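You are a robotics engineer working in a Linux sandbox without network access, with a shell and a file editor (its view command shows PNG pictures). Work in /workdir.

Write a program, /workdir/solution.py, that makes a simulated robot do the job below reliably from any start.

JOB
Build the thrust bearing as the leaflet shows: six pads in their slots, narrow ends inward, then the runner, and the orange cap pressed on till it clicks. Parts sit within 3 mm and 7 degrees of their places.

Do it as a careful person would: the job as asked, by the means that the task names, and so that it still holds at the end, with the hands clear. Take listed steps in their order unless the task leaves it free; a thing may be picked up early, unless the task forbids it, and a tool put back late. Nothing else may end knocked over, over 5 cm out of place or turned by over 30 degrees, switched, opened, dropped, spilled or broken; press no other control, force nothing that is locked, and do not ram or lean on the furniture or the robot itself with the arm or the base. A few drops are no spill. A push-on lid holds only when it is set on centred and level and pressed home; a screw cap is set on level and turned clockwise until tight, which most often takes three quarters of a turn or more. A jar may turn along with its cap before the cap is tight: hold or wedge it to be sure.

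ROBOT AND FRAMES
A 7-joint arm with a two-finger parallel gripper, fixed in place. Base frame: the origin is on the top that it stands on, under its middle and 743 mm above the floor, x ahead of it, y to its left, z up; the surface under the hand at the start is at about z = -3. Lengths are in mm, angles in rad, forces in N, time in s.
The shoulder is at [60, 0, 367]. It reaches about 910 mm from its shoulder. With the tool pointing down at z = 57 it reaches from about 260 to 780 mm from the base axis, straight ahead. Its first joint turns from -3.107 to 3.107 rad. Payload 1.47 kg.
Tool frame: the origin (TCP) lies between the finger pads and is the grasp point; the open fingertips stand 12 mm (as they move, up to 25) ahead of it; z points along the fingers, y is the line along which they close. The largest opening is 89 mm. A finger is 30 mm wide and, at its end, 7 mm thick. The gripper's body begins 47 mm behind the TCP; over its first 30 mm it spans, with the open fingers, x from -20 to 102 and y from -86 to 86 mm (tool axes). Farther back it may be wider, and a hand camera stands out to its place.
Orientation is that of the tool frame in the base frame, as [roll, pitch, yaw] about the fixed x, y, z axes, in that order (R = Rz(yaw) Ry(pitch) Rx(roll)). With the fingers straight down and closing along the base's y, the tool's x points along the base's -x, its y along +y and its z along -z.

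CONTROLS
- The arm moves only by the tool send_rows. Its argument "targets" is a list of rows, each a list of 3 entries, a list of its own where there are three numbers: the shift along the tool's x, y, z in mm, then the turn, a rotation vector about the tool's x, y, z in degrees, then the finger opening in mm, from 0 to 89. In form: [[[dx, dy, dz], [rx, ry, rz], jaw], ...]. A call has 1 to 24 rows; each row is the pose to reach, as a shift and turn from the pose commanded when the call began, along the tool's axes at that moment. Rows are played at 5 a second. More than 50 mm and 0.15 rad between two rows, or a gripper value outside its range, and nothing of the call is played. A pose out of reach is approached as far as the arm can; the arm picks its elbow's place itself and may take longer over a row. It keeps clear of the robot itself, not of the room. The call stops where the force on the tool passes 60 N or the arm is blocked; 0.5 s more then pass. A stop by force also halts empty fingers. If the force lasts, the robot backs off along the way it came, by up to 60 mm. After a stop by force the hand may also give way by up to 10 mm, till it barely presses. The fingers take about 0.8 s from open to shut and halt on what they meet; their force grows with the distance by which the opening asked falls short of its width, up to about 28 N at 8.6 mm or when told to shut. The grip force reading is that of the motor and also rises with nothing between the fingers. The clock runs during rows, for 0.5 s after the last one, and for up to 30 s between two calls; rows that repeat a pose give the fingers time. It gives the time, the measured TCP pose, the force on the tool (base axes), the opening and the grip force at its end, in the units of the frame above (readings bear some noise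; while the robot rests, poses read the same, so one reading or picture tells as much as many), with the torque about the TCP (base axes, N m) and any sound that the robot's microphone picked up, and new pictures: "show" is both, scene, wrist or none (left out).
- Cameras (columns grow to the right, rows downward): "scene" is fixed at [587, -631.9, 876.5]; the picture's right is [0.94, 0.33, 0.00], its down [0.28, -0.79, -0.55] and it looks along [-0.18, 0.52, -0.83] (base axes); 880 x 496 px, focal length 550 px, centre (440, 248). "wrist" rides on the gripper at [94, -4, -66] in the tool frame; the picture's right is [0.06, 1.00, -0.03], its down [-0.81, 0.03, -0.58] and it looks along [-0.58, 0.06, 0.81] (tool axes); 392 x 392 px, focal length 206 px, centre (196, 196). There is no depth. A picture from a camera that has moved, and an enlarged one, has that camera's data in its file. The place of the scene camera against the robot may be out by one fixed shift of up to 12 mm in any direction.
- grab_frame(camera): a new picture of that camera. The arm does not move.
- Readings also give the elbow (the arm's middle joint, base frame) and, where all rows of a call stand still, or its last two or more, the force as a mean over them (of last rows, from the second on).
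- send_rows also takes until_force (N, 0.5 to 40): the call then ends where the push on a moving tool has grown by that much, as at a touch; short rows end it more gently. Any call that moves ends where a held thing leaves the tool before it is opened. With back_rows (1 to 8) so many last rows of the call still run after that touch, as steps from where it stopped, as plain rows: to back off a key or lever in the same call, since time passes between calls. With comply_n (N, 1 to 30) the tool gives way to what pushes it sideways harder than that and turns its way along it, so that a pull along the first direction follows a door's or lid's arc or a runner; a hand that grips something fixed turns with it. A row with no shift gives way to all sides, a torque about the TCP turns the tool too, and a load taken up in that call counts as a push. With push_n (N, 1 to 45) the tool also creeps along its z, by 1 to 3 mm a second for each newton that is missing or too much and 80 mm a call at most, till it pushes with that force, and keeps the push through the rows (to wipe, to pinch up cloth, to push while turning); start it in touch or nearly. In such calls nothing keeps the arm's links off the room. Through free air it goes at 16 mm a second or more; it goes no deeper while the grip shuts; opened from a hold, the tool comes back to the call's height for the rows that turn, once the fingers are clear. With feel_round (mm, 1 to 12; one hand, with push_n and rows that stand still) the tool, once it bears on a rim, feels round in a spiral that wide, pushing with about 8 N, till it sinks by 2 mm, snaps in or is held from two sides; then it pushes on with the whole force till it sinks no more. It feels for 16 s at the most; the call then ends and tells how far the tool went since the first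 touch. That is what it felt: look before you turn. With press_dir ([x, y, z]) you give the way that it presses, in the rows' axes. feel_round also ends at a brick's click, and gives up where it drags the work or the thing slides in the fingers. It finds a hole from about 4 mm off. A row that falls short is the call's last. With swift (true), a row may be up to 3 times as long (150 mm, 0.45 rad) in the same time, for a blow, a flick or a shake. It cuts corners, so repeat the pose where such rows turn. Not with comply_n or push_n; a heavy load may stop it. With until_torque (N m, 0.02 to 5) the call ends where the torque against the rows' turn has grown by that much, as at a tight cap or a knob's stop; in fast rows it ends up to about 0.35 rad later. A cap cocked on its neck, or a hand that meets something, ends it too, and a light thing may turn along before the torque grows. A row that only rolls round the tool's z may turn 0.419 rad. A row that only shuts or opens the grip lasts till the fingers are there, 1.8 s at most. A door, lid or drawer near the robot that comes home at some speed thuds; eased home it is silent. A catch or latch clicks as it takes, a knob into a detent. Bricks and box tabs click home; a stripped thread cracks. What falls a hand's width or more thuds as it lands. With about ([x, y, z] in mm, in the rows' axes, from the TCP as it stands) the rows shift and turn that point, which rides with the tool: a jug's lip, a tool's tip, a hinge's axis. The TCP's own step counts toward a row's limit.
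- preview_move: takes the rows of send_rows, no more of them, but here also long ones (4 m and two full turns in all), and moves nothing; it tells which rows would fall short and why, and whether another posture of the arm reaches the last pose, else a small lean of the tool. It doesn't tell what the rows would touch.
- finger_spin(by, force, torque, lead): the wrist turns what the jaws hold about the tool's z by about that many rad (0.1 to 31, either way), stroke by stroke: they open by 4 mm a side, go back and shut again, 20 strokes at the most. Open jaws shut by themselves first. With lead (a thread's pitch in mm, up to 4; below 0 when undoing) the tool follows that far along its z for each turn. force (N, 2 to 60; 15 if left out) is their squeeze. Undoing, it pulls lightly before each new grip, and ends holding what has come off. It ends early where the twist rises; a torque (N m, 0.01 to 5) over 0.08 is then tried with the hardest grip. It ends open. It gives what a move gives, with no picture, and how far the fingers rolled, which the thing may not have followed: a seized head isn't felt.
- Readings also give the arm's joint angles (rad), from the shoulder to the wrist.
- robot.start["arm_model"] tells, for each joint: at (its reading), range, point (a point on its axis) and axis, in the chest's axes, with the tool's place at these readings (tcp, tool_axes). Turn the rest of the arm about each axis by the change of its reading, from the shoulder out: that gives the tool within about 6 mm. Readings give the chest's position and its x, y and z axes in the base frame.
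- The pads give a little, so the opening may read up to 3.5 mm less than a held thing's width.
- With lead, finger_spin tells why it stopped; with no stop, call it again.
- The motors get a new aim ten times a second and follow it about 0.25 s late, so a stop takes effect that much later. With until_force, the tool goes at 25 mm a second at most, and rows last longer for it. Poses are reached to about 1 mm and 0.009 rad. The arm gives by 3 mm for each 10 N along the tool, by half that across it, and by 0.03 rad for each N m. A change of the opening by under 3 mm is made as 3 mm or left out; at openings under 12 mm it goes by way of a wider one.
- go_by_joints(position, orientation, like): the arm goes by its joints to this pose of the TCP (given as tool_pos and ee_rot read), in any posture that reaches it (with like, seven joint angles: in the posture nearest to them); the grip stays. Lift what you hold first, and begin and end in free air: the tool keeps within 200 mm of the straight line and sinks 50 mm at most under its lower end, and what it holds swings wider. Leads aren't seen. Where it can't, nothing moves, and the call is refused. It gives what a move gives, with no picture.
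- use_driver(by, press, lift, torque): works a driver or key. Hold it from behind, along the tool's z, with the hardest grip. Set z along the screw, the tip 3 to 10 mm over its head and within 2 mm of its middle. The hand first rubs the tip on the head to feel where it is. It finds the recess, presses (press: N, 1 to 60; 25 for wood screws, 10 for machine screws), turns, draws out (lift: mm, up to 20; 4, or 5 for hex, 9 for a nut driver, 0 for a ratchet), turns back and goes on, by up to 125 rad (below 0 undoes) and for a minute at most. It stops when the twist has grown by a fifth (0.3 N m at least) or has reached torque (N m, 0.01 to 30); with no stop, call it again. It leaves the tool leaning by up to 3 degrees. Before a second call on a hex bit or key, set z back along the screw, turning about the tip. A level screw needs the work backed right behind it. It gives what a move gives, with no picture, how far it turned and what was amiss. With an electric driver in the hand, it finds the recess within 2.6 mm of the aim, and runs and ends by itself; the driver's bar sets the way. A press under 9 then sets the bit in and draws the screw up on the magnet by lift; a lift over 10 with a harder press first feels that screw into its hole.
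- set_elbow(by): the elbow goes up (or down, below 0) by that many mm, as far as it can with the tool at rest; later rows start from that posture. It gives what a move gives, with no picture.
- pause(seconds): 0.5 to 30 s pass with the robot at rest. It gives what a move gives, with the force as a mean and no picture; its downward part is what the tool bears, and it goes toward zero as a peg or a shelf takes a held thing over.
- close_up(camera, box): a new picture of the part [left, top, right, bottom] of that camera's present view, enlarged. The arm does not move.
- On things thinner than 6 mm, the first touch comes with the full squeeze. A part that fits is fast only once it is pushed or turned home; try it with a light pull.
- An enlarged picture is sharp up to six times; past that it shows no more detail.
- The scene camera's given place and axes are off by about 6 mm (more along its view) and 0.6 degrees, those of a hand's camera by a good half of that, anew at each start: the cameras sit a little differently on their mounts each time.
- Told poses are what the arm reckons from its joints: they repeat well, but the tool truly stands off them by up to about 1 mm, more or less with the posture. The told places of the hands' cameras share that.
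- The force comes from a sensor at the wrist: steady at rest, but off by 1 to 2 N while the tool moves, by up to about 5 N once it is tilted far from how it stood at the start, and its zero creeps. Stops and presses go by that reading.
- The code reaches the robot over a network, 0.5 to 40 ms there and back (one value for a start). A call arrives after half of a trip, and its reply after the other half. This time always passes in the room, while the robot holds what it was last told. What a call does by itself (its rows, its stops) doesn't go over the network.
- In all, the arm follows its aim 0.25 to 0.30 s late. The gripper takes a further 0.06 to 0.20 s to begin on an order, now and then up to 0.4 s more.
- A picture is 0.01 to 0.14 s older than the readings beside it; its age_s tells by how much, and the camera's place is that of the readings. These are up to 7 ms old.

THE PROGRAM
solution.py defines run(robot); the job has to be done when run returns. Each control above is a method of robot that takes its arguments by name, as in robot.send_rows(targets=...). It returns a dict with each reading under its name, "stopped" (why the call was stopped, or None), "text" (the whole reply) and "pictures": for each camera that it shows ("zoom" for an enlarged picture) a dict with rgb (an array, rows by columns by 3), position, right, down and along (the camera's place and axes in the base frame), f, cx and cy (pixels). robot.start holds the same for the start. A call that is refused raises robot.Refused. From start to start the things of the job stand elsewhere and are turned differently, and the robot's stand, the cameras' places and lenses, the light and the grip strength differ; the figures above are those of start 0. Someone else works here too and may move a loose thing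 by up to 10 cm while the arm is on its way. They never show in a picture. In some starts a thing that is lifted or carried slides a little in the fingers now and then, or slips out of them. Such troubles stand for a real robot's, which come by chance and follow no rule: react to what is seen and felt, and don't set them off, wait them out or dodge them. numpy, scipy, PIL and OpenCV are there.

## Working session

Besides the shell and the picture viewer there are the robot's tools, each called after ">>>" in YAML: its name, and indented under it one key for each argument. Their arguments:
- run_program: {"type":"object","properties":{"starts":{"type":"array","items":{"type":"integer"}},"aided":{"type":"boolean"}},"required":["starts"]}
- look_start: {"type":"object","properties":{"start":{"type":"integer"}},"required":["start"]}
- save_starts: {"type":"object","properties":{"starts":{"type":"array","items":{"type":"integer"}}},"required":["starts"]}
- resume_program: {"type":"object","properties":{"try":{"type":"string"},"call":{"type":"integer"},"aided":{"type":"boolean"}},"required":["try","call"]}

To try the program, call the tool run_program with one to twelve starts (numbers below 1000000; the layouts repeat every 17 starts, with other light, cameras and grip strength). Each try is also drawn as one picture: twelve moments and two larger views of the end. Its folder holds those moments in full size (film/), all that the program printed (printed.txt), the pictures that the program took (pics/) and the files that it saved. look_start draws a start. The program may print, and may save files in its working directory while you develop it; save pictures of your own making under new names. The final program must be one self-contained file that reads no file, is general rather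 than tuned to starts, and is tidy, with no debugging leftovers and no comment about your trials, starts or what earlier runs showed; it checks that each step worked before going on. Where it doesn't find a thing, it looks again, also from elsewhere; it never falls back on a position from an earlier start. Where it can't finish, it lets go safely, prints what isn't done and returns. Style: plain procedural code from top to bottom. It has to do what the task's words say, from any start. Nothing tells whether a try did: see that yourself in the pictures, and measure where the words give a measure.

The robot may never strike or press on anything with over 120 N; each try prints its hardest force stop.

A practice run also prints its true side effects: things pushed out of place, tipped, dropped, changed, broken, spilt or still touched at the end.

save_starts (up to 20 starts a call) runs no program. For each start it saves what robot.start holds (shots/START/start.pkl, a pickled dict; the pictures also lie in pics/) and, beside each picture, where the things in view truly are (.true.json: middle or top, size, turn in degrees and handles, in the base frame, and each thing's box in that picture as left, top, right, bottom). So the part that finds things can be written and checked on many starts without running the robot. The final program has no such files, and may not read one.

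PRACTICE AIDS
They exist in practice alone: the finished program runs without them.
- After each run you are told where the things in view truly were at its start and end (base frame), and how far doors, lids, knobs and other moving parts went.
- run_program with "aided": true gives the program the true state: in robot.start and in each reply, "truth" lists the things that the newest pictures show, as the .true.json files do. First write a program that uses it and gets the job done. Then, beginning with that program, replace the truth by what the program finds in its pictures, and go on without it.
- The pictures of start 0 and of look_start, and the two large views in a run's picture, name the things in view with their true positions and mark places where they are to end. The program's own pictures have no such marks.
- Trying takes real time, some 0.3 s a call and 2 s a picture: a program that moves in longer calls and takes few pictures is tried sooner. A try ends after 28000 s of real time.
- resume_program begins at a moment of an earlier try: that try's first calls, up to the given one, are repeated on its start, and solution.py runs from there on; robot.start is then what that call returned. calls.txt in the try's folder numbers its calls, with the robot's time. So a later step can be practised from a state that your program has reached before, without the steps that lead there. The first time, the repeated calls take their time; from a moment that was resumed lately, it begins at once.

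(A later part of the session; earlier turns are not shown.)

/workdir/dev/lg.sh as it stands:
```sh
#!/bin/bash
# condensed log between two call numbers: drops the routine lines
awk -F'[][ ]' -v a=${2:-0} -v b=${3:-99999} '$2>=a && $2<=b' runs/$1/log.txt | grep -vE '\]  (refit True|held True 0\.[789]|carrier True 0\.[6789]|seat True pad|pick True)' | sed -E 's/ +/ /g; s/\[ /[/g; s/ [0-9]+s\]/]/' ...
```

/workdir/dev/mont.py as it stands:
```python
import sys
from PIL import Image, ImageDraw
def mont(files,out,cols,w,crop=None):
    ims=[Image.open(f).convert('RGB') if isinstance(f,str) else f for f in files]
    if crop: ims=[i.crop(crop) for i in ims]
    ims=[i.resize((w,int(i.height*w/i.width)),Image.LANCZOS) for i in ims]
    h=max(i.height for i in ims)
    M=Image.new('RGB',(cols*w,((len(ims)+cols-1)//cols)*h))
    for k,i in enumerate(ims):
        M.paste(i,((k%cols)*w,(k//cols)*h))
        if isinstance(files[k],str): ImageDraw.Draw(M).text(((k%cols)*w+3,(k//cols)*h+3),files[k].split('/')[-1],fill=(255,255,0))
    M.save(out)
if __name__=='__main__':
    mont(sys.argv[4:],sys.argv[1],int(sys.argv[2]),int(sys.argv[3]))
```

```bash
cd /workdir && bash dev/lg.sh 021_start3 491 750 170; ls runs/021_start3 | head -20; ls runs/021_start3/film
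```

```text
[491] identify pad True [455.0 -272.0] 3 [451.9 -273.4 11.6] yaw-97 tilt90 up[0.4 -0.9 0.0] 0.93 len664 twin0.74 1s
[491] PLAN 8.0 pad [451.9 -273.4 11.6] yaw-97 tilt90 up[0.4 -0.9 0.0] w28 cost5.8 lean41/55 camx-0.0 -> [452.0 -272.0 5.8] yaw-90 tilt0 1.1s
[505] travel FAILED [426.3 -271.5 136.6] yaw-0 tilt125 [483.6 -259.8 148.4] yaw-23 tilt138
[505] travel FAILED [400.2 -271.6 136.6] yaw-0 tilt125 [483.6 -259.8 148.4] yaw-23 tilt138
[505] lower None d[57.3 11.7 123.0] r[-13.7 89.8 -23.8] [-0.6, 0.6, -0.7] False
[506] travel FAILED [426.3 -271.5 136.6] yaw-0 tilt125 [483.6 -259.7 148.1] yaw-23 tilt138
[506] travel FAILED [400.2 -271.6 136.6] yaw-0 tilt125 [483.6 -259.7 148.1] yaw-23 tilt138
[506] lower None d[57.3 11.8 122.7] r[-13.7 89.8 -23.8] [-0.6, 0.8, -0.8] False
[521] lower 0.0 d[1.2 0.7 0.0] r[0.0 -0.3 0.0] [2.8, -1.0, 0.0] True
[535] identify pad True [453.0 -271.0] 3 [452.2 -272.5 6.1] yaw-60 tilt0 up[0.0 0.0 1.0] 0.87 len910 twin0.67 1s
[535] PLAN 8.0 pad [452.2 -272.5 6.1] yaw-60 tilt0 up[0.0 0.0 1.0] w42 cost0.8 lean0/0 camx-1.0 -> SEAT 0.9s
[558] lower -0.0 d[0.5 -0.0 -0.0] r[0.3 0.0 0.3] [0.6, 0.7, 0.6] True
[571] find_carrier 3 0.69 [518.7 -60.0 26.2] yaw23 tilt0
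[571] PLAN 8.0 runner [740.5 -129.4 7.0] yaw-170 tilt0 up[0.0 0.0 1.0] w37 cost0.4 lean0/0 camx-0.5 -> SEAT 0.1s
[590] DROP runner [538.0 -66.0]
[604] spot_carrier [520.0 -56.0 26.2]
[613] find_carrier 3 0.47 [518.5 -60.1 26.2] yaw23 tilt0
[613] seat False pad 0.28 twin0.27 d[-0.0 0.1 0.3] r[-0.8 0.1 -0.2]
[614] seat False pad 0.11 twin0.10 d[0.2 0.4 -0.2] r[1.7 -0.5 -0.6]
[615] seat False pad 0.18 twin0.16 d[0.3 0.2 -0.1] r[0.4 0.6 -0.3]
[624] find_carrier 3 0.48 [518.5 -60.0 26.2] yaw23 tilt0
[624] seat False pad 0.12 twin0.12 d[0.3 -0.3 0.1] r[0.1 -0.8 0.5]
[633] identify pad False [441.0 -34.0] 3 [429.1 -36.4 61.2] yaw-41 tilt90 up[-0.0 1.0 -0.0] 0.50 len271 twin0.44 6s
[633] identify pad False [545.0 -138.0] 3 [540.1 -151.6 38.5] yaw-66 tilt88 up[0.3 0.9 0.0] 0.47 len270 twin0.44 6s
[633] identify pad False [597.0 -34.0] 3 [603.1 -24.2 48.1] yaw83 tilt39 up[0.2 0.6 0.8] 0.47 len159 twin0.43 6s
[633] search_round [519.0 -60.0] 1
[676] find_carrier 3 0.48 [518.6 -60.0 26.2] yaw22 tilt0
[685] identify runner False [620.0 -116.0] 3 [615.6 -115.9 74.9] yaw64 tilt66 up[-0.9 0.0 0.4] 0.26 len1432 twin0.22 4s
[694] identify pad False [636.0 -116.0] 3 [617.9 -96.7 34.3] yaw-64 tilt111 up[0.9 -0.2 -0.4] 0.27 len679 twin0.25 4s
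[703] identify pad False [493.0 18.0] 3 [494.0 31.0 52.5] yaw-178 tilt25 up[0.0 0.4 0.9] 0.47 len129 twin0.48 5s
[703] identify pad False [545.0 -138.0] 3 [544.4 -150.3 66.6] yaw-10 tilt116 up[-0.2 0.9 -0.4] 0.50 len116 twin0.31 6s
[703] identify pad False [597.0 -34.0] 3 [611.4 -31.2 62.1] yaw-72 tilt71 up[-0.1 0.9 0.3] 0.48 len280 twin0.37 6s
[703] search_round [519.0 -60.0] 1
[712] identify pad False [636.0 -116.0] 3 [624.5 -105.8 10.6] yaw-108 tilt62 up[0.4 0.8 0.5] 0.24 len713 twin0.20 5s
[721] identify pad False [576.0 -188.0] 3 [570.0 -198.6 13.5] yaw155 tilt77 up[0.3 0.9 0.2] 0.30 len705 twin0.28 5s
[730] identify pad False [712.0 -164.0] 3 [723.4 -173.6 8.3] yaw76 tilt53 up[0.3 0.7 0.6] 0.23 len762 twin0.20 4s
[739] identify pad False [540.0 20.0] 3 [536.4 7.6 13.4] yaw47 tilt65 up[0.9 0.2 0.4] 0.43 len715 twin0.42 7s
[748] identify pad False [578.0 -6.0] 3 [565.6 -15.0 8.8] yaw-126 tilt55 up[-0.8 0.2 0.6] 0.43 len677 twin0.38 6s
[748] survey missing [1, 1, 0]
[748] PLAN 8.0 None 0.0s
[748] PLAN 4.0 None 0.0s
[748] RESCUE None 0s
calls.txt
d065_map.pkl
d1050_plan.pkl
d1084_map.pkl
d1228_plan.pkl
d1262_map.pkl
d1452_plan.pkl
d176_map.pkl
d278_plan.pkl
d346_plan.pkl
d382_plan.pkl
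d448_plan.pkl
d491_plan.pkl
d667_map.pkl
d748_plan.pkl
d782_map.pkl
d890_plan.pkl
d924_map.pkl
film
film.png
00_0s.png
01_57s.png
02_109s.png
03_219s.png
04_345s.png
05_531s.png
06_773s.png
07_966s.png
08_1218s.png
09_1620s.png
10_1993s.png
11_2419s.png
```

```bash
cd /workdir && cat dev/src/30_vision.py dev/src/50_start.py
```

```text
# ---------------------------------------------------------------- pictures

def pose_of(reading):
    return frame(Rotation.from_euler('xyz', reading['ee_rot']).as_matrix(), reading['tool_pos'])


def screens(w):
    """The hand and its load as boxes, each set with its pose in the tool frame."""
    jaw = w['reading']['gripper_width']
    sets = [(np.eye(4), hand_boxes(jaw + 1, jaw)[:9])]
    if w['held']:
        sets.append((w['held']['grip'], boxes_round(solids_of(w['held']['kind'], w['scale']))))
    return sets


def view_of(w, picture, on_hand=True):
    """A picture with its camera's pose and, for the wrist, what is in the way."""
    axes = np.stack([picture[name] for name in ('right', 'down', 'along')], 1)
    told = frame(turn(turn_vector(axes)), picture['position'])
    return dict(rgb=picture['rgb'], f=picture['f'], told=told, tool=w['tool'],
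                size=np.array(picture['rgb'].shape[1::-1]),
                centre=np.array([picture['cx'], picture['cy']]) - 0.5,
                camera=told @ w['correction'] if on_hand else told,
                screens=screens(w) if on_hand else [])


def view_from(w, tool):
    """The geometry of a whole wrist picture with the tool at a pose."""
    return dict(w['lens'], camera=tool @ w['mount'] @ w['correction'], tool=tool, screens=screens(w))


def past_post(w, views):
    """The views with the carrier's post among what is in the way."""
    post = boxes_round(solids_of('carrier', w['scale'])[1:3])
    return [dict(view, screens=view['screens'][:1] + [(inv(view['tool']) @ w['carrier'], post)])
            for view in views]


def project(view, points):
    """Pixels and depths of points."""
    local = (points - view['camera'][:3, 3]) @ view['camera'][:3, :3]
    depth = np.maximum(local[..., 2], 1.0)
    return view['centre'] + view['f'] * local[..., :2] / depth[..., None], depth


def in_sight(view, points):
    """Which points lie in the picture and not behind the hand."""
    pixels, depth = project(view, points)
    seen = (depth > 1) & ((pixels > 1) & (pixels < view['size'] - 2.5)).all(1)
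    for pose, boxes in view['screens']:
        to_local = inv(view['tool'] @ pose)
        eye = apply(to_local, view['camera'][:3, 3])
        rays = apply(to_local, points[seen]) - eye + 1e-9
        free = np.ones(len(rays), bool)
        for low, high in boxes - eye:
            a, b = low / rays, high / rays
            free &= np.minimum(a, b).max(1).clip(0) > np.maximum(a, b).min(1).clip(None, 1)
        seen[seen] = free
    return seen


def read_pixels(image, pixels):
    return cv2.remap(image, pixels.astype(np.float32), None, cv2.INTER_LINEAR,
                     borderMode=cv2.BORDER_REPLICATE)


def wide_view(w):
    return tinted(view_of(w, w['robot'].grab_frame(camera='wrist')['pictures']['wrist']))


def close_view(w, point, radius):
    """An enlarged wrist picture of what lies within radius of a point."""
    whole = view_from(w, w['tool'])
    pixel, depth = project(whole, point)
    slant = norm(point - whole['camera'][:3, 3]) / depth
    side = whole['size'].min()
    half = np.clip(whole['f'] * radius * slant / depth, side / 12, side / 2)
    pixel = np.clip(pixel, half, whole['size'] - half)
    box = [int(round(v)) for v in (*(pixel - half), *(pixel + half))]
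    return view_of(w, w['robot'].close_up(camera='wrist', box=box)['pictures']['zoom'])


def tinted(view):
    """Adds maps from 0 to 1 of how open to view, blue, green and so on each pixel is.

    The colour cast is taken from the hand in the picture, or else from pale things.
    """
    pixels = lattice(np.arange(0, view['size'][0], 2), np.arange(0, view['size'][1], 2), [view['f']])
    seen = in_sight(view, apply(view['camera'], 3 * (pixels - [*view['centre'], 0])))
    seen = seen.reshape(-1, (view['size'][1] + 1) // 2).T.astype(np.float32)
    seen = cv2.resize(seen, [int(v) for v in view['size']])
    rgb = cv2.GaussianBlur(view['rgb'].astype(np.float32), (0, 0), 0.8)
    level = np.log(rgb + 8)
    chroma = level[..., ::2] - level[..., 1:2]
    plain = seen == 0 if view['screens'] else (norm(chroma, axis=2) < 0.2) & (rgb.min(2) > 110)
    cast = np.median(np.vstack([chroma[plain & (rgb.max(2) < 250)], [0, 0]]), 0)
    red, blue = np.moveaxis(chroma - cast - [-0.01, 0.03], 2, 0)
    glare = ramp(rgb.min(2), 227, 242)
    green = ramp(-red, 0.08, 0.15) * ramp(blue, 0.15, 0.05)
    light = level[..., 1] - np.average(level[..., 1], weights=green + 1e-3)
    grey = np.maximum(ramp(np.hypot(red, 0.7 * blue), 0.16, 0.08), glare)
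    wood = ramp(red - blue, 0.15, 0.3) * ramp(red, -0.08, 0.0) * (1 - glare)
    wood_red = np.percentile(np.append(red[wood > 0.5], 0.2), 75)
    maps = dict(open=seen, green=green, wood=wood, paper=grey * ramp(light, -0.4, 0.2),
                blue=ramp(blue - red, 0.25, 0.6) * ramp(blue, 0.03, 0.15),
                orange=ramp(red - wood_red, 0.08, 0.4) * ramp(light + red, -0.7, -0.2),
                grey=grey * ramp(light, -0.9, -0.4),
                groove=ndimage.black_tophat(level[..., 0], 7).clip(0, 0.5) * 2)
    return dict(view, tints={name: image.astype(np.float32) for name, image in maps.items()})


def tint_at(views, name, grid):
    """A tint's mean at a grid of points, over the views that see them."""
    total, count = np.zeros(grid.shape[:2]), np.zeros(grid.shape[:2])
    for view in views:
        pixels, depth = project(view, grid)
        seen = (read_pixels(view['tints']['open'], pixels) > 0.99) & (depth > 1)
        total += seen * read_pixels(view['tints'][name], pixels)
        count += seen
    return total / np.maximum(count, 1)


# ---------------------------------------------------------------- fitting edges

def prepare_edges(view):
    """Adds the log picture and the slope that stands out from its grain."""
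    if 'level' not in view:
        view['level'] = cv2.GaussianBlur(np.log(view['rgb'].astype(np.float32) + 40), (0, 0), 0.8)
        view['grain'] = max(0.018, 3 * np.median(norm(np.diff(view['level'], axis=0), axis=2)))


def match_edges(view, shape, T, reach):
    """Looks beside each seen edge sample, about reach mm far, for the picture's edge.

    Gives the samples, the directions across them, how far that way the edge lies
    (mm), how clear it is (0 to 1) and the samples' apparent lengths.
    """
    prepare_edges(view)
    eye = view['camera'][:3, 3]
    shown = shown_edges(shape, apply(inv(T), eye))
    shown = shown[in_sight(view, apply(T, shape['points'][shown]))]
    points = apply(T, shape['points'][shown])
    if len(points) == 0:
        return points, points, np.zeros(0), np.zeros(0), np.zeros(0)
    across = np.cross(unit(points - eye), shape['along'][shown] @ T[:3, :3].T)
    length, across = shape['length'][shown] * norm(across, axis=1), unit(across)
    pixels, depth = project(view, points)
    flat = (across @ view['camera'][:3, :3])[:, :2]
    per_mm = view['f'] / (depth * np.maximum(norm(flat, axis=1), 0.1))
    flat = unit(flat)
    spread = float(np.clip(reach * np.median(per_mm), 0.9, 40))
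    steps = np.arange(-np.ceil(2.5 * spread) - 2, np.ceil(2.5 * spread) + 2.1, 0.5)
    line = pixels[:, None] + flat[:, None] * steps[:, None]
    beside = (flat[:, ::-1] * [1, -1])[:, None]
    profile = np.mean([read_pixels(view['level'], line + k * beside) for k in (-2.5, 0, 2.5)], 0)
    slope = norm(profile[:, 2:] - profile[:, :-2], axis=2)
    before, here, after = slope[:, :-2], slope[:, 1:-1], slope[:, 2:]
    merit = (here >= before) * (here > after) * here / (here + 2 * view['grain'])
    merit = merit * np.exp(-0.5 * (steps[2:-2] / spread) ** 2)
    best = (np.arange(len(points)), merit.argmax(1))
    bend = np.minimum(before[best] - 2 * here[best] + after[best], -1e-6)
    offset = steps[2:-2][best[1]] + np.clip((before[best] - after[best]) / bend / 4, -0.3, 0.3)
    clear = (merit[best] > 0) * here[best] ** 2 / (here[best] ** 2 + view['grain'] ** 2)
    return points, across, offset / per_mm, clear, length


def match_views(views, shape, T, reach):
    matches = [match_edges(view, shape, T, reach) for view in views]
    return [np.concatenate(column) for column in zip(*matches)]


def fit(views, shape, T, reaches=(2, 1.5, 1, 0.7, 0.5, 0.35, 0.3), hold=np.eye(6) * 0.02):
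    """Moves a shape onto the pictures' edges.

    hold is the stiffness against leaving the given pose, for the shift (mm) and the
    turn (as arc at the shape's radius), in base axes.
    """
    gone = np.zeros(6)
    for reach in reaches:
        points, across, offset, clear, length = match_views(views, shape, T, reach)
        middle = apply(T, shape['middle'])
        J = np.hstack([across, np.cross(points - middle, across) / shape['radius']])
        weighted = J.T * (length * clear / (1 + (offset / (0.6 * reach)) ** 2))
        step = np.linalg.solve(weighted @ J + hold + 0.05 * np.eye(6), weighted @ offset - hold @ gone)
        gone += step
        R = turn(step[3:] / shape['radius'])
        T = frame(R, middle + step[:3] - R @ middle) @ T
    return T


def support(views, shape, T):
    """The share of a shape's edges that the pictures show, and their whole length."""
    _, _, offset, clear, length = match_views(views, shape, T, 0.5)
    return (length * clear * np.exp(-0.5 * (offset / 0.4) ** 2)).sum() / (length.sum() + 5), length.sum()


def evidence(views, shape, T):
    """How much more edge the pictures show for a pose than chance would."""
    share, length = support(views, shape, T)
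    return (share - 0.35) * length


def right_way_up(views, shape, T):
    """A part's body looks much the same upside down. Gives that pose if the views show it better."""
    twin = fit(views, shape, T @ shape['upturn'], hold=np.eye(6) * 0.5)
    return twin if evidence(views, shape, twin) > evidence(views, shape, T) + 6 else T


def edge_maps(view, per_mm):
    """For twelve directions, how near each pixel of the halved picture is to such an edge."""
    prepare_edges(view)
    dx, dy = [cv2.Sobel(view['level'], -1, a, 1 - a) / 8 for a in (1, 0)]
    xx, yy, xy = (dx * dx).sum(2), (dy * dy).sum(2), (dx * dy).sum(2)
    slope, doubled = np.sqrt(xx + yy), np.arctan2(2 * xy, xx - yy)
    ridge = np.maximum(slope - cv2.GaussianBlur(slope, (0, 0), 2.5), 0)
    clear = ridge ** 2 / (ridge ** 2 + (0.5 * view['grain']) ** 2)
    disc = cv2.getStructuringElement(cv2.MORPH_ELLIPSE, (2 * round(0.5 * per_mm) + 1,) * 2)
    maps = []
    for k in range(12):
        response = clear * np.maximum(np.cos(doubled - k * np.pi / 6), 0) ** 3
        response = cv2.GaussianBlur(response.astype(np.float32), (0, 0), 1.2)[::2, ::2]
        maps.append(cv2.GaussianBlur(cv2.dilate(response, disc), (0, 0), 0.3 * per_mm))
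    return np.array(maps)


def overlay_scores(view, shape, poses, lifts, offsets):
    """How well a shape's edges lie on a picture's, for each pose, lift and level offset."""
    eye = view['camera'][:3, 3] - lifts.mean(0)
    anchors = apply(poses[0], shape['middle']) + lifts[:, None]
    pixels, depths = project(view, anchors)
    moves = np.round((project(view, anchors + offsets)[0] - pixels) / 2).astype(int)
    rim = np.abs(moves).max() + 1
    maps = np.pad(edge_maps(view, view['f'] / depths.mean()) - 0.2, ((0, 0), (rim, rim), (rim, rim)))
    flat, strides = maps.ravel(), np.array([1, maps.shape[2]])
    moves, scores = (moves @ strides)[:, None], []
    for T in poses:
        shown = shown_edges(shape, (eye - T[:3, 3]) @ T[:3, :3])[::2]
        points = apply(T, shape['points'][shown])
        across = np.cross(unit(points - eye), shape['along'][shown] @ T[:3, :3].T)
        direction = np.round(bearing((across @ view['camera'][:3, :3]).T) * 12 / np.pi) % 12
        cells = np.round(np.clip(project(view, points + lifts[:, None])[0], 0, view['size'] - 2) / 2) + rim
        index = (direction * maps[0].size + cells @ strides).astype(int)
        weight = (shape['length'][shown] * norm(across, axis=1)).astype(np.float32)
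        scores.append(weight @ flat[index[..., None] + moves])
    return np.array(scores)


def locate(views, shape, rotations, spot, levels, taken=(), span=14, tries=12):
    """The likeliest pose, or None, of a shape that rests on one of the levels near a spot.

    The places in taken, where other things lie, are passed over.
    """
    if not views:
        return None
    steps = np.arange(-span, span + 1, 2)
    lifts, offsets = lattice([0], [0], levels), lattice(steps, steps, [0])
    shifts = (lifts[:, None] + offsets).reshape(-1, 3)
    poses = [frame(R, [*(spot - R @ shape['middle'])[:2], -(shape['corners'] @ R[2]).min()])
             for R in rotations]
    scores = sum(overlay_scores(view, shape, poses, lifts, offsets) for view in views).reshape(len(poses), -1)
    middles = np.array([apply(T, shape['middle']) for T in poses])[:, None] + shifts
    for place in taken:
        if norm((place - spot)[:2]) < 40:
            scores[norm(middles - place, axis=2) < 13] = -np.inf
    tried = []
    for k in np.argsort(-scores.max(1)):
        T = shifted(poses[k], shifts[scores[k].argmax()])
        if not any(far < 4 and off < 14 * DEG for far, off in (apart(T, old) for old in tried)):
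            tried.append(T)
        if len(tried) == tries:
            break
    found = [fit(views, shape, T) for T in tried]
    found = [T for T in found if all(norm(apply(T, shape['middle']) - place) > 11 for place in taken)]
    return max(found, key=lambda T: evidence(views, shape, T), default=None)


# ---------------------------------------------------------------- getting ready

def plan_grid(centre, half, cell, z):
    steps = np.arange(-half, half + 0.1, cell)
    return lattice(centre[0] + steps, centre[1] + steps, [z]).reshape(len(steps), -1, 3)


def ring_mean(image, inner, outer, cell):
    steps = np.arange(-(outer // cell), outer // cell + 1) * cell
    radius = np.hypot(*np.meshgrid(steps, steps))
    ring = ((radius >= inner) & (radius <= outer)).astype(float)
    return cv2.filter2D(image, -1, ring / ring.sum(), borderType=cv2.BORDER_CONSTANT)


def blue_ring(w, views):
    """Where a blue ring stands on the green mat, and how clearly."""
    grid = plan_grid([420, 0], 720, 4, w['floor'] + 9)
    blue, green = tint_at(views, 'blue', grid), tint_at(views, 'green', grid)
    ring = ring_mean(blue, 54, 78, 4) - ring_mean(blue + green, 0, 44, 4) - ring_mean(blue, 86, 110, 4)
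    score = ring.clip(0) * ring_mean(green, 80, 110, 4)
    return grid.reshape(-1, 3)[score.argmax()], score.max()


def first_look(w, pictures):
    """Finds the carrier roughly, and the bench's front, where most of the mat lies."""
    views = [tinted(view_of(w, picture, name == 'wrist')) for name, picture in pictures.items()]
    centre, score = max((blue_ring(w, [view]) for view in views), key=lambda found: found[1])
    if score < 0.05:
        return False
    grid = plan_grid(centre, 330, 6, w['floor'])
    green = np.max([tint_at([view], 'green', grid) for view in views], 0)
    green *= norm(grid - centre, axis=2) < 330
    w['front'] = unit(((grid - centre) * green[..., None]).sum((0, 1)) * [1, 1, 0])
    w['side'] = np.sign(np.cross(centre - w['shoulder'], w['front'])[2])
    w['middle'], w['carrier'] = centre, frame(p=[centre[0], centre[1], w['floor'] + FACE_HEIGHT])
    w['leaflet'] = frame(turn(UP * bearing(-w['front'])), centre - 120 * w['front'] - 9 * UP)
    return True


def room_balls(w):
    """Balls on the tall things: the leaflet, the robot's stand and what lies round the mat."""
    sheet = lattice([0], np.linspace(-0.5, 0.5, 25) * LEAFLET_WIDTH, np.linspace(0, 1, 18))
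    sheet = sheet * [0, 1, LEAFLET_HEIGHT] + np.outer(sheet[:, 2], [LEAFLET_LEAN, 0, 0]) + [8, 0, 0]
    plate = lattice(np.linspace(-50, 125, 14), np.linspace(-116, 204, 25), [76, 88])
    foot = [120 * heading(a) + z * UP for a in np.arange(-2, 2, 0.12) for z in (10, 30, 50)]
    return np.vstack([balls_at(np.vstack([apply(w['leaflet'], sheet), plate, foot]), 17),
                      balls_at(w['clutter'], 8)])


def lower_elbow(w):
    """Swings the arm out from under the shelf and lays the elbow over to the front."""
    azimuth = bearing(w['carrier'][:3, 3] - w['shoulder']) + w['side'] * 40 * DEG
    upright = np.array([azimuth, -0.05, 0, 2.2, 0, np.pi - 2.25, 0])
    place = w['shoulder'] * [1, 1, 0] + 440 * heading(azimuth) + (w['floor'] + 220) * UP
    w['rest'] = frame(pointing_down(azimuth + w['side'] * 60 * DEG), place)
    swing_to(w, forward(w['arm'], upright)[0], upright)
    return swing_to(w, w['rest'], posture(w, w['rest']))


def spot_carrier(w):
    """Looks from above, round the place where it last stood, for the carrier's rough place."""
    for sideways, ahead in ((0, 0), (0, 100), (-150, 0), (150, 0)):
        point = w['carrier'][:3, 3] + sideways * np.cross(UP, w['front']) + ahead * w['front']
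        if go_above(w, point, 0, 3 if w['held'] else 15):
            centre, score = blue_ring(w, [wide_view(w)])
            if score > 0.06:
                return np.array([centre[0], centre[1], w['carrier'][2, 3]])
    return w['carrier'][:3, 3]


def slot_pattern(view, centre):
    """The six dark slots near a centre: their middle, radius and turn, and their contrast."""
    grid = plan_grid(centre, 90, 1, centre[2])
    level = np.log(read_pixels(view['rgb'].mean(2).astype(np.float32), project(view, grid)[0]) + 20)
    dark = ndimage.gaussian_filter(np.minimum(ndimage.black_tophat(level, 11), 0.6), 2.5)
    dark -= ndimage.gaussian_filter(dark, 8)
    best = (0, centre, SLOT_RADIUS, 0)
    for yaw, radius in itertools.product(np.arange(0, 60, 1.5) * DEG, np.arange(34, 50, 0.6)):
        cells = [np.round(60 + radius * heading(yaw + k * np.pi / 3)).astype(int) for k in range(6)]
        score = sum(dark[i:i + 61, j:j + 61] for i, j, _ in cells) / 6
        if score.max() > best[0]:
            best = (score.max(), grid[60:121, 60:121].reshape(-1, 3)[score.argmax()], radius, yaw)
    return best


def adjust_camera(w, views, patterns):
    """Solves for the camera's seat on the hand and the carrier's pose and size together."""
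    yaw = patterns[0][3]
    sixths = np.arange(6) * np.pi / 3
    slots = SLOT_RADIUS * np.array([heading(a) for a in sixths])
    seen = [project(view, middle + radius * np.array(
        [heading(yaw + wrap(own - yaw, np.pi / 3) + a) for a in sixths]))[0]
        for view, (_, middle, radius, own) in zip(views, patterns)]
    doubt = np.array([5, 5, 9, 0.008, 0.008, 0.008])
    sizes = np.r_[doubt, 5, 5, 5, 0.05, 0.05]

    def unpack(x):
        return frame(turn(x[3:6]), x[:3]), frame(turn(UP * x[9]), x[6:9]), x[10]

    def slot_errors(x):
        correction, carrier, scale = unpack(x)
        errors = [x[:6] / doubt]
        for view, pixels in zip(views, seen):
            at, depth = project(dict(view, camera=view['told'] @ correction), apply(carrier, slots * scale))
            errors.append(((at - pixels) * depth[:, None] / view['f']).ravel() * 2)
        return np.concatenate(errors)

    def edge_errors(x, matches):
        correction, carrier, scale = unpack(x)
        errors = [(apply(inv(view['told'] @ correction) @ carrier, points * scale) * planes).sum(1)
                  for view, (points, planes) in zip(views, matches)]
        return np.concatenate(errors + [x[:6] / doubt])

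    x = np.r_[np.zeros(6), np.mean([p[1] for p in patterns], 0), yaw, 1]
    x = least_squares(slot_errors, x, x_scale=sizes, loss='soft_l1', f_scale=2).x
    rounds = [(slice(-6, None), reach) for reach in (2.5, 2, 2, 1.5, 1.5, 1, 1, 0.7)]
    for used, reach in rounds + [(slice(None), reach) for reach in (1, 0.8, 0.6, 0.5, 0.5) + (0.4,) * 7]:
        correction, carrier, scale = unpack(x)
        shape, matches = shape_of(solids_of('carrier', scale)[used], 2.5), []
        for view in views:
            view['camera'] = camera = view['told'] @ correction
            points, across, offset, clear, length = match_edges(view, shape, carrier, reach)
            ray = unit(points + across * offset[:, None] - camera[:3, 3])
            planes = unit(across - ray * (across * ray).sum(1)[:, None]) @ camera[:3, :3]
            weight = np.minimum(length, 3) * clear / (1 + (offset / reach) ** 2)
            matches.append((apply(inv(carrier), points) / scale, planes * np.sqrt(weight)[:, None]))
        x = least_squares(edge_errors, x, x_scale=sizes, args=(matches,)).x
    if min(support([view], shape, unpack(x)[1])[0] for view in views) < 0.4:
        return False
    w['correction'], w['carrier'], w['scale'] = unpack(x)
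    w['floor'] = w['carrier'][2, 3] - FACE_HEIGHT * w['scale']
    return True


def calibrate(w):
    """Looks at the bare carrier from several sides and slants. True if all views agree."""
    looks = [(0, 60, 250, 0, 0), (0, 40, 250, 0, -28), (-40, 72, 210, -60, 0), (-110, 55, 230, 30, 0),
             (180, 75, 230, 0, 25), (110, 55, 230, -30, 0), (40, 72, 210, 60, 0), (0, 85, 230, 0, 30)]
    centre, views, patterns = spot_carrier(w), [], []
    for azimuth, *slant in looks:
        if go_to_any(w, [station(w, centre, azimuth + change, *slant) for change in (0, 20, -20, 40, -40)]):
            view = close_view(w, centre + 12 * UP, 72 if patterns else 95)
            pattern = slot_pattern(view, centre)
            if pattern[0] > 0.15:
                views.append(view)
                patterns.append(pattern)
                centre = np.median([p[1] for p in patterns], 0)
    return len(views) >= 5 and adjust_camera(w, views, patterns)


def new_world(robot):
    start = robot.start
    w = dict(robot=robot, arm=arm_of(start), jaw=89.0, correction=np.eye(4), floor=-5.0, scale=1.0,
             held=None, loose=[], seats=[], shapes={}, failed=[], clutter=np.zeros((0, 3)),
             surveys=0, setbacks=0, clicked=False)
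    note(w, start)
    w['shoulder'] = w['arm']['points'][0]
    w['lens'] = view_of(w, start['pictures']['wrist'])
    w['mount'] = inv(w['tool']) @ w['lens']['told']
    return w
```

View /workdir/runs/021_start3/film/11_2419s.png

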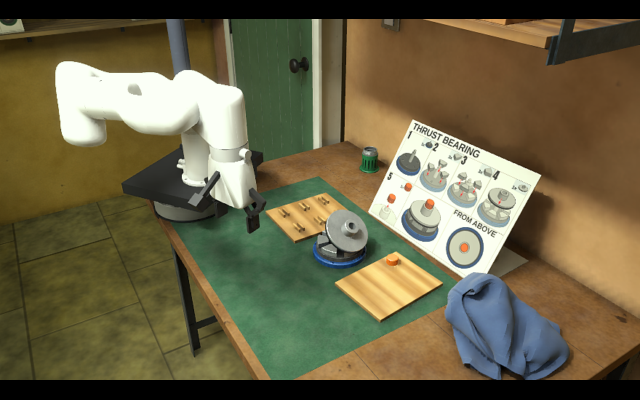

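```bash
cd /workdir && cat dev/dbg.py dev/drop.py dev/data.py; ls runs/021_start3/pics | sed -n 1,5p; sed -n '500,508p;586,596p' runs/021_start3/calls.txt | cut -c1-260
```

```text
import pickle, time, traceback
from PIL import Image, ImageDraw
np.set_printoptions(suppress=True, precision=1, floatmode='fixed', linewidth=200)
_LOG=open('log.txt','w'); _S={'w':None,'n':0,'sup':None,'depth':0,'notes':[]}
def L(*a):
    print(f"[{_S['n']} {_S['w']['reading']['clock'] if _S['w'] else 0:.0f}s]"+' '*_S['depth'],*a,file=_LOG,flush=True)
def slim(v):
    if isinstance(v, dict): return {k: slim(x) for k, x in v.items() if k not in ('robot','tints','level','open','grain','pictures','maps','grips','shapes')}
    if isinstance(v, list): return [slim(x) for x in v]
    return v
class Spy:
    def __init__(s, robot): s.r=robot; s.start=robot.start; s.Refused=robot.Refused
    def __getattr__(s, name):
        def call(**kw):
            _S['n']+=1
            try: rep=getattr(s.r,name)(**kw)
            except s.r.Refused as e:
                _S['n']-=1; L('REFUSED',name,np.round(kw.get('position',0)),str(e)[:70]); _S['notes'].append('refused'); raise
            if rep.get('stopped') and 'as was asked' not in rep['stopped']: L('STOP',name,rep['stopped'][:90],rep.get('tool_pos')); _S['notes'].append('slip' if 'left the tool' in rep['stopped'] else 'STOP:'+rep['stopped'][15:45])
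            for line in rep['text'].split('\n'):
                if any(k in line for k in ('heard','click','thud','out of reach','fall short')): L('TEXT',line[:160])
            if 'push_n' in kw: L('PUSH',rep['tool_pos'],rep['ft_force'],rep.get('heard'))
            return rep
        return call
def ps(T): return f"{T[:3,3]} yaw{bearing(T[:3,0])/DEG:.0f} tilt{np.arccos(np.clip(T[2,2],-1,1))/DEG:.0f}"
def dd(A,B):
    return f"d{B[:3,3]-A[:3,3]} r{turn_vector(B[:3,:3]@A[:3,:3].T)/DEG}"
def overlay(tag,views,shape,T):
    ims=[]
    for v in views:
        im=Image.fromarray(v['rgb']); d=ImageDraw.Draw(im); P=apply(T,shape['points'][shown_edges(shape,apply(inv(T),v['camera'][:3,3]))])
        for u,x in project(v,P[in_sight(v,P)])[0]: d.point([u+.5,x+.5],fill=(255,0,0)); d.point([u+1.5,x+.5],fill=(255,0,0))
        ims.append(np.array(im))
    if ims: Image.fromarray(np.hstack(ims)).save(f"o{_S['n']:03d}_{tag}.jpg",quality=88)
def hook(name,after,before=None):
    f=globals()[name]
    def g(*a,**k):
        b=before(*a,**k) if before else None; t=time.process_time(); r=f(*a,**k); _S['dt']=time.process_time()-t
        after(r,b,*a,**k); return r
    globals()[name]=g
def bad(tag,r=False):
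    if not r: _S['notes'].append(tag)
def dump(tag,**k): pickle.dump(slim(dict(k,w=_S['w'])),open(f"d{_S['n']:03d}_{tag}.pkl",'wb'))
hook('new_world',lambda r,b,*a:_S.update(w=r))
_support=support
hook('support',lambda r,b,views,shape,T:_S.update(sup=r,sv=(views,shape,T),nsup=_S.get('nsup',0)+1))
hook('calibrate',lambda r,b,w:(L('calibrate',r,w['correction'][:3,3],ps(w['carrier']),round(w['scale'],3)),bad('cal',r)))
hook('spot_carrier',lambda r,b,w:L('spot_carrier',r))
hook('find_carrier',lambda r,b,w:(L('find_carrier',len(r),round(_S['sup'][0],2),ps(w['carrier'])),bad('findcar',r)))
hook('map_bench',lambda r,b,w,v:(L('map',len(v),2*w['mat half'],'leaf mid',apply(w['leaflet'],np.array([96,0,0]))[:2],round(bearing(w['leaflet'][:3,0])/DEG-90),len(w['clutter']))))
hook('map_boards',lambda r,b,w,v:(w.update(overviews=v),dump('map')))
def _ident(r,b,w,kind,spot,views):
    sh=w['shapes'][kind]; best=max(_S['cands'],key=lambda c:c[0],default=None); got=missing(w,kind)<b
    if got or (best and best[0]>0.47) or not _S.get('round'):
        L(' identify',kind,got,spot[:2].round(),len(views),best and (ps(best[2])+f" up{best[2][2,:3]} {best[0]:.2f} len{best[1]:.0f} twin{best[3]:.2f}"),f"{_S['dt']:.0f}s")
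        if best: overlay(f'loc{spot[0]:.0f}',views,sh,best[2])
def _twin(r,b,views,shape,T):
    a=_support(views,shape,r); o=_support(views,shape,T if r is not T else fit(views,shape,T@shape['upturn'],hold=np.eye(6)*0.5))[0]
    _S.setdefault('cands',[]).append((*a,r,o)); _S['twin']=f"{a[0]:.2f} twin{o:.2f}"+(' FLIP' if r is not T else ''); _S['rw']=(views,shape,r)
hook('right_way_up',_twin)
hook('identify',_ident,lambda w,kind,*a:(_S.update(cands=[]),missing(w,kind))[1])
hook('search_round',lambda r,b,w,k,c:(_S.update(round=0),b and L('search_round',c[:2].round(),missing(w,k))),lambda w,k,c:(_S.update(round=1),missing(w,k))[1])
hook('plan_rescue',lambda r,b,w,k:(L('RESCUE',r and ps(r['part']['pose'])+f" w{r['width']:.0f} cost{r['cost']:.1f} lean{np.arccos(-(r['part']['pose']@r['grip'])[2,2].clip(-1,1))/DEG:.0f}",f"{_S['dt']:.0f}s"),r and bad('rescue')))
hook('lower_blindly',lambda r,b,w:L(' blind',ps(w['tool']),bool(w['reading']['stopped'])))
hook('survey',lambda r,b,w,k:(L('survey missing',[missing(w,k) for k in('pad','runner','cap')]),bad('survey')))
hook('plan',lambda r,b,w,seats,sp:(L('PLAN',sp,r and (r['part']['kind']+' '+ps(r['part']['pose'])+f" up{r['part']['pose'][2,:3]} w{r['width']/w['scale']:.0f} cost{r['cost']:.1f} lean{np.arccos(-(r['part']['pose']@r['grip'])[2,2])/DEG:.0f}/{np.arccos(-(r['goal']@r['grip'])[2,2].clip(-1,1))/DEG:.0f} camx{r['grip'][0,0]:.1f} -> "+('SEAT' if r['seat'] else ps(r['goal']))),f"{_S['dt']:.1f}s"),bad('noplan',r),r and bad('lay',r['seat']),(not r or not r['seat']) and dump('plan')))
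hook('refit',lambda r,b,w,p:(L(' refit',r,round(_S['sup'][0],2),dd(b,p['pose'])),bad('refit',r),r or overlay('refit',*_S['sv'])),lambda w,p:p['pose'])
hook('pick',lambda r,b,w,m:(L(' pick',r,f"jaw {w['reading']['gripper_width']-m['width']:.1f} F{w['reading']['gripper_force']}"),bad('pick',r)))
hook('measure_held',lambda r,b,w:(L(' held',r,_S['twin'] if r else '',_S['nsup']-b[1]-2,dd(b[0],w['held']['grip']),f"jaw {w['reading']['gripper_width']-w['held']['width']:.1f}"),bad('held',r),overlay('held',_S['sv'][0],_S['sv'][1],w['tool']@w['held']['grip'])),lambda w:(w['held']['grip'],_S['nsup']))
hook('refit_carrier',lambda r,b,w,v:(L(' carrier',r,round(_S['sup'][0],2),round(_S['sup'][1]),dd(b,w['carrier'])),bad('car',r),overlay('car',*_S['sv'])),lambda w,v:w['carrier'])
hook('lower',lambda r,b,w,m,f:(L(' lower',r if r is None else round(r,1),dd(tool_for(w,m),w['tool']),w['reading']['ft_force'],bool(w['reading']['stopped'])),bad('lower',r is not None and (r<2 or w['held']['kind']=='cap'))))
hook('travel',lambda r,b,w,t:r or (L(' travel FAILED',ps(t),ps(w['tool'])),bad('travel')))
hook('press_cap',lambda r,b,w,s:(L(' press',w['clicked']),bad('noclick',w['clicked'])))
hook('sits_well',lambda r,b,w,s,v:(L(' seat',r,s['kind'],_S['twin'],dd(w['carrier']@s['pose'],_S['rw'][2])),bad('seat',r),r or overlay('seat',*_S['rw'])))
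def empties(w,views):
    sh=w['shapes']['pad']; o=[]
    for s in w['seats'][:6]:
        if not s['done'] and views:
            T=fit(views,sh,w['carrier']@s['pose'],hold=np.eye(6)*0.5); a,b=support(views,sh,T); o.append((round(a,2),round(b),bool(in_seat(w,s,T))))
    if o: L(' empty',*max(o))
hook('glide',lambda r,b,w,g,*a,**k: r or k.get('until_force') in (4,6,8) or L(' glide short',dd(g,w['tool']),w['reading']['ft_force'],w['reading']['moment'],(w['reading']['stopped'] or '')[:60]))
hook('adjust_camera',lambda r,b,w,v,p:L('views',[round(float(support([x],shape_of(solids_of('carrier',w['scale']),2.5),w['carrier'])[0]),2) for x in v]))
_run=run
def run(robot):
    try: _run(Spy(robot))
    except Exception: L(traceback.format_exc()); print(traceback.format_exc()[-600:]); dump('crash')
    w=_S['w']; print('done',sum(s['done'] for s in w['seats']),' '.join(f'{k}x{n}' for k,n in __import__('collections').Counter(_S['notes']).items()))

# practice only: lets parts fall at random places to exercise the recovery
_insert=insert; _D={'n':0}
def insert(w,move):
    g=_D.setdefault('g',np.random.default_rng(int(w['scale']*1e6)))
    k=w['held']['kind']
    if _D.get(k,0)<(2 if k=='pad' else 1) and g.random()<(0.3 if k=='pad' else 0.7):
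        _D[k]=_D.get(k,0)+1
        here=(w['tool']@w['held']['grip'])[:3,3]; goal=(w['carrier']@move['goal'])[:3,3]
        to=goal+unit((here-goal)*[1,1,0])*g.choice([0,20,45,80]) if g.random()<0.7 else here
        tool=tool_for(w,move); travel(w,raised(w,shifted(tool,(to-goal)*[1,1,0])))
        L('DROP',w['held']['kind'],to[:2].round()); _S['notes'].append('DROP'); j=w['jaw']
        set_jaw(w,w['held']['width']+12); set_jaw(w,j)
    return _insert(w,move)
import sys; sys.path.insert(0,'/workdir/dev')
import pickle,glob,numpy as np
from PIL import Image, ImageDraw
from mont import mont
RUNS={int(p.split('start')[1].split('/')[0]):p for p in sorted(glob.glob('/workdir/runs/01[123]_start*/log.pkl'))}
def load(s): return pickle.load(open(RUNS[s],'rb'))
def label(a,t):
    i=Image.fromarray(np.ascontiguousarray(a).astype(np.uint8)).convert('RGB'); ImageDraw.Draw(i).text((3,3),str(t),fill=(255,255,0),font_size=max(12,i.width//20)); return i
def world(p):
    import sol
    w=pickle.load(open(glob.glob(p)[-1],'rb'))['w']; w['shapes']={}
    for k in ('pad','runner','cap','carrier','rails'): sol.model(w,k)
    w['grips']={k:sol.grips_of(k,sol.pinches_of(k),w['scale']) for k in ('pad','runner','cap')}
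    return w
def ps(T): return f"{T[:3,3].round(1)} yaw{np.degrees(np.arctan2(T[1,0],T[0,0])):.0f} tilt{np.degrees(np.arccos(np.clip(T[2,2],-1,1))):.0f}"
np.set_printoptions(suppress=True,precision=2,linewidth=200)
def picview(w,f,jaw=89):
    import json,sol
    j=json.load(open(f[:-3]+'json')); j['rgb']=np.array(Image.open(f).convert('RGB'))
    w['reading']['gripper_width']=jaw; v=sol.view_of(w,j); v['tool']=v['told']@np.linalg.inv(w['mount']); return v
def zoomfile(run,call):
    calls=[int(l.split()[0]) for l in open(f'/workdir/runs/{run}/calls.txt') if 'close_up' in l]
    pics=sorted(glob.glob(f'/workdir/runs/{run}/pics/*_zoom.png'),key=lambda p:int(p.split('/')[-1].split('_')[0]))
    return pics[calls.index(call)]
000_scene.json
000_scene.png
000_wrist.json
000_wrist.png
008_wrist.json
500 733.4 s send_rows
501 735.1 s send_rows
502 736.4 s send_rows
503 737.9 s send_rows
504 739.5 s send_rows
505 741.8 s send_rows
506 742.8 s send_rows
507 743.8 s send_rows
508 747.6 s send_rows
586 867.3 s pause
587 869.4 s send_rows
588 870.3 s send_rows
589 871.0 s go_by_joints
590 872.0 s pause
591 873.4 s send_rows
592 874.7 s send_rows
593 875.5 s go_by_joints
594 876.5 s pause
595 876.5 s close_up
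596 878.8 s go_by_joints
```

```bash
cd /workdir && grep -n -E "DROP|PLAN|RESCUE|travel|STOP|held False|lower None" runs/021_start16/log.txt | sed -E 's/ +/ /g' | cut -c1-170; grep -B3 -A3 "held False" runs/021_start15/log.txt | sed -E 's/ +/ /g' | cut -c1-170; grep -c "travel FAILED" runs/019*/log.txt runs/020*/log.txt runs/021*/log.txt | grep -v ":0"
```

```text
15:[120 136s] PLAN 8.0 pad [340.4 213.5 13.7] yaw40 tilt0 up[-0.0 -0.0 1.0] w42 cost1.0 lean0/0 camx-1.0 -> SEAT 9.5s
26:[147 188s] PLAN 8.0 pad [328.6 146.1 13.6] yaw-116 tilt0 up[ 0.0 -0.0 1.0] w42 cost1.0 lean0/0 camx-1.0 -> SEAT 6.8s
37:[174 232s] PLAN 8.0 pad [366.3 91.5 14.4] yaw174 tilt0 up[-0.0 0.0 1.0] w42 cost0.9 lean0/0 camx-1.0 -> SEAT 3.1s
41:[187 253s] STOP send_rows stopped in row 4: the held thing left the tool; the commanded pose is now the measured one [406.2, 132.5, 138.2]
43:[187 254s] travel FAILED [453.4 204.1 134.5] yaw-13 tilt180 [406.2 132.5 138.2] yaw-9 tilt180
44:[191 258s] held False -2 d[0.0 0.0 0.0] r[0.0 0.0 0.0] jaw -10.7
45:[191 258s] lower None d[ 0.2 -0.3 85.0] r[ 0.1 -0.1 -0.1] [-0.4, 0.5, -0.1] False
49:[244 321s] PLAN 8.0 pad [283.8 100.5 14.6] yaw-6 tilt0 up[-0.0 -0.0 1.0] w42 cost1.1 lean5/5 camx1.0 -> SEAT 6.0s
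53:[261 359s] DROP pad [464.0 201.0]
57:[315 435s] PLAN 8.0 pad [256.3 194.1 13.9] yaw114 tilt0 up[-0.0 0.0 1.0] w42 cost1.0 lean0/0 camx1.0 -> SEAT 6.3s
68:[342 478s] PLAN 8.0 pad [397.5 153.5 14.0] yaw-5 tilt5 up[-0.1 -0.0 1.0] w42 cost1.5 lean5/0 camx-1.0 -> SEAT 14.6s
79:[369 525s] PLAN 8.0 pad [373.1 154.3 14.5] yaw-6 tilt0 up[0.0 0.0 1.0] w28 cost0.5 lean0/0 camx0.0 -> [540.0 -70.0 3.9] yaw0 tilt0 25.0s
83:[384 567s] PLAN 8.0 pad [368.8 155.5 14.8] yaw-5 tilt0 up[ 0.0 -0.0 1.0] w38 cost1.2 lean5/5 camx-0.9 -> [540.0 -70.0 3.9] yaw0 tilt0 28.6s
91:[417 644s] PLAN 8.0 pad [539.8 -69.3 4.1] yaw0 tilt0 up[ 0.0 -0.0 1.0] w42 cost1.0 lean0/0 camx-1.0 -> SEAT 2.5s
95:[434 680s] DROP pad [491.0 231.0]
99:[488 748s] PLAN 8.0 pad [385.5 112.4 15.0] yaw147 tilt31 up[-0.4 0.3 0.9] w28 cost1.3 lean26/15 camx0.0 -> [540.0 -70.0 3.9] yaw150 tilt0 12.7s
103:[503 779s] PLAN 8.0 pad [380.5 111.4 14.4] yaw133 tilt46 up[-0.7 0.0 0.7] w14 cost5.8 lean44/44 camx-0.0 -> [540.0 -70.0 4.7] yaw120 tilt46 8.9s
111:[538 840s] PLAN 8.0 pad [540.6 -69.9 4.6] yaw121 tilt46 up[-0.7 -0.0 0.7] w42 cost2.7 lean6/40 camx0.8 -> [540.0 -70.0 3.9] yaw120 tilt0 3.3s
119:[577 895s] PLAN 8.0 pad [539.5 -68.8 3.9] yaw120 tilt0 up[-0.0 0.0 1.0] w42 cost1.0 lean0/0 camx1.0 -> SEAT 2.3s
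130:[604 937s] PLAN 8.0 pad [348.7 297.5 8.8] yaw133 tilt179 up[-0.0 0.0 -1.0] w28 cost5.7 lean26/65 camx0.0 -> [540.0 -70.0 15.5] yaw-156 tilt90 0.4s
133:[618 956s] STOP send_rows stopped in row 4: the held thing left the tool; the commanded pose is now the measured one [338.6, 287.3, 91.7]
139:[671 1035s] PLAN 8.0 pad [343.5 290.9 8.5] yaw133 tilt180 up[-0.0 -0.0 -1.0] w28 cost5.8 lean25/65 camx0.0 -> [540.0 -70.0 15.5] yaw-156 tilt90 0.4s
147:[712 1100s] PLAN 8.0 pad [545.1 -67.3 9.2] yaw-156 tilt90 up[ 0.4 -0.9 0.0] w28 cost7.9 lean34/65 camx-0.0 -> [540.0 -70.0 3.9] yaw-150 tilt0 2.1s
151:[729 1128s] STOP send_rows stopped in row 4: the held thing left the tool; the commanded pose is now the measured one [538.4, -106.8, 149.8]
153:[729 1129s] travel FAILED [527.3 -47.5 126.2] yaw-60 tilt115 [ 538.4 -106.8 149.8] yaw-69 tilt147
154:[737 1142s] held False -2 d[0.0 0.0 0.0] r[0.0 0.0 0.0] jaw -11.0
155:[737 1142s] lower None d[-14.3 25.0 103.5] r[-0.0 -0.0 0.1] [-1.6, -0.5, 1.3] False
159:[794 1217s] PLAN 8.0 pad [ 615.5 -119.2 9.1] yaw-58 tilt180 up[ 0.0 0.0 -1.0] w42 cost5.3 lean35/55 camx0.8 -> [540.0 -70.0 8.8] yaw120 tilt90 0.3s
167:[833 1274s] PLAN 8.0 pad [539.9 -70.0 8.9] yaw26 tilt90 up[ 1.0 0.0 -0.0] w42 cost4.2 lean55/35 camx0.8 -> SEAT 0.4s
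171:[847 1295s] travel FAILED [457.7 144.2 129.4] yaw-132 tilt145 [ 558.3 -100.7 138.4] yaw120 tilt125
172:[847 1295s] travel FAILED [445.1 130.6 129.4] yaw-132 tilt145 [ 558.3 -100.7 138.4] yaw120 tilt125
173:[847 1295s] lower None d[ 100.6 -244.9 94.1] r[ 11.1 101.5 -82.0] [0.1, 0.6, -2.1] False
174:[848 1296s] travel FAILED [457.7 144.2 129.4] yaw-132 tilt145 [ 558.2 -100.5 138.1] yaw120 tilt125
175:[848 1296s] travel FAILED [445.1 130.6 129.4] yaw-132 tilt145 [ 558.2 -100.5 138.1] yaw120 tilt125
176:[848 1296s] lower None d[ 100.5 -244.7 93.8] r[ 11.1 101.5 -82.0] [0.1, 0.7, -2.2] False
177:[849 1297s] travel FAILED [457.7 144.2 129.4] yaw-132 tilt145 [ 558.1 -100.5 138.9] yaw120 tilt125
178:[849 1297s] travel FAILED [445.1 130.6 129.4] yaw-132 tilt145 [ 558.1 -100.5 138.9] yaw120 tilt125
179:[849 1297s] lower None d[ 100.4 -244.7 94.6] r[ 11.1 101.5 -82.0] [0.0, 0.6, -2.1] False
180:[850 1298s] travel FAILED [457.7 144.2 129.4] yaw-132 tilt145 [ 558.1 -100.5 138.8] yaw120 tilt125
181:[850 1298s] travel FAILED [445.1 130.6 129.4] yaw-132 tilt145 [ 558.1 -100.5 138.8] yaw120 tilt125
182:[850 1298s] lower None d[ 100.4 -244.7 94.5] r[ 11.1 101.5 -82.0] [0.1, 0.6, -2.0] False
187:[882 1342s] PLAN 8.0 pad [539.9 -69.1 4.1] yaw120 tilt0 up[-0.0 0.0 1.0] w42 cost1.0 lean0/0 camx-1.0 -> SEAT 1.5s
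205:[918 1393s] PLAN 8.0 runner [651.5 66.6 6.1] yaw-111 tilt0 up[-0.0 -0.0 1.0] w37 cost0.4 lean0/0 camx0.5 -> SEAT 0.0s
208:[929 1410s] STOP send_rows stopped in row 6: the held thing left the tool; the commanded pose is now the measured one [651.7, 66.9, 123.0]
211:[934 1418s] DROP runner [503.0 193.0]
222:[997 1510s] PLAN 8.0 runner [651.8 66.7 6.3] yaw-170 tilt0 up[0.0 0.0 1.0] w37 cost0.4 lean0/0 camx0.5 -> SEAT 0.1s
235:[1032 1559s] PLAN 8.0 cap [769.4 212.1 5.7] yaw-79 tilt0 up[0.0 0.0 1.0] w28 cost1.3 lean10/10 camx-0.7 -> SEAT 5.6s
[735 1130s] pick True jaw -0.1 F24.7
[736 1130s] STOP send_rows stopped in row 8: the held thing left the tool; the commanded pose is now the measured one [532.9, -43.2, 130.2]
[736 1132s] travel FAILED [ 487.6 -151.7 130.7] yaw-62 tilt180 [532.9 -43.2 130.2] yaw-76 tilt180
[740 1136s] held False -2 d[0.0 0.0 0.0] r[0.0 0.0 0.0] jaw -11.0
[740 1136s] lower None d[-0.5 -0.3 85.6] r[-0.0 0.2 -0.2] [-0.5, 0.3, -0.3] False
[784 1186s] find_carrier 3 0.7 [ 515.0 -201.8 18.1] yaw58 tilt0
[793 1200s] identify pad True [534.0 -74.0] 3 [532.5 -69.5 -0.8] yaw26 tilt39 up[0.3 0.6 0.8] 0.84 len780 twin0.66 1s
runs/019_start6/log.txt:1
runs/019_start7/log.txt:1
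runs/019_start8/log.txt:2
runs/020_start0/log.txt:2
runs/020_start10/log.txt:98
runs/020_start23/log.txt:1
runs/020_start3/log.txt:33
runs/020_start4/log.txt:2
runs/020_start47/log.txt:3
runs/021_start15/log.txt:1
runs/021_start16/log.txt:10
runs/021_start3/log.txt:4
```

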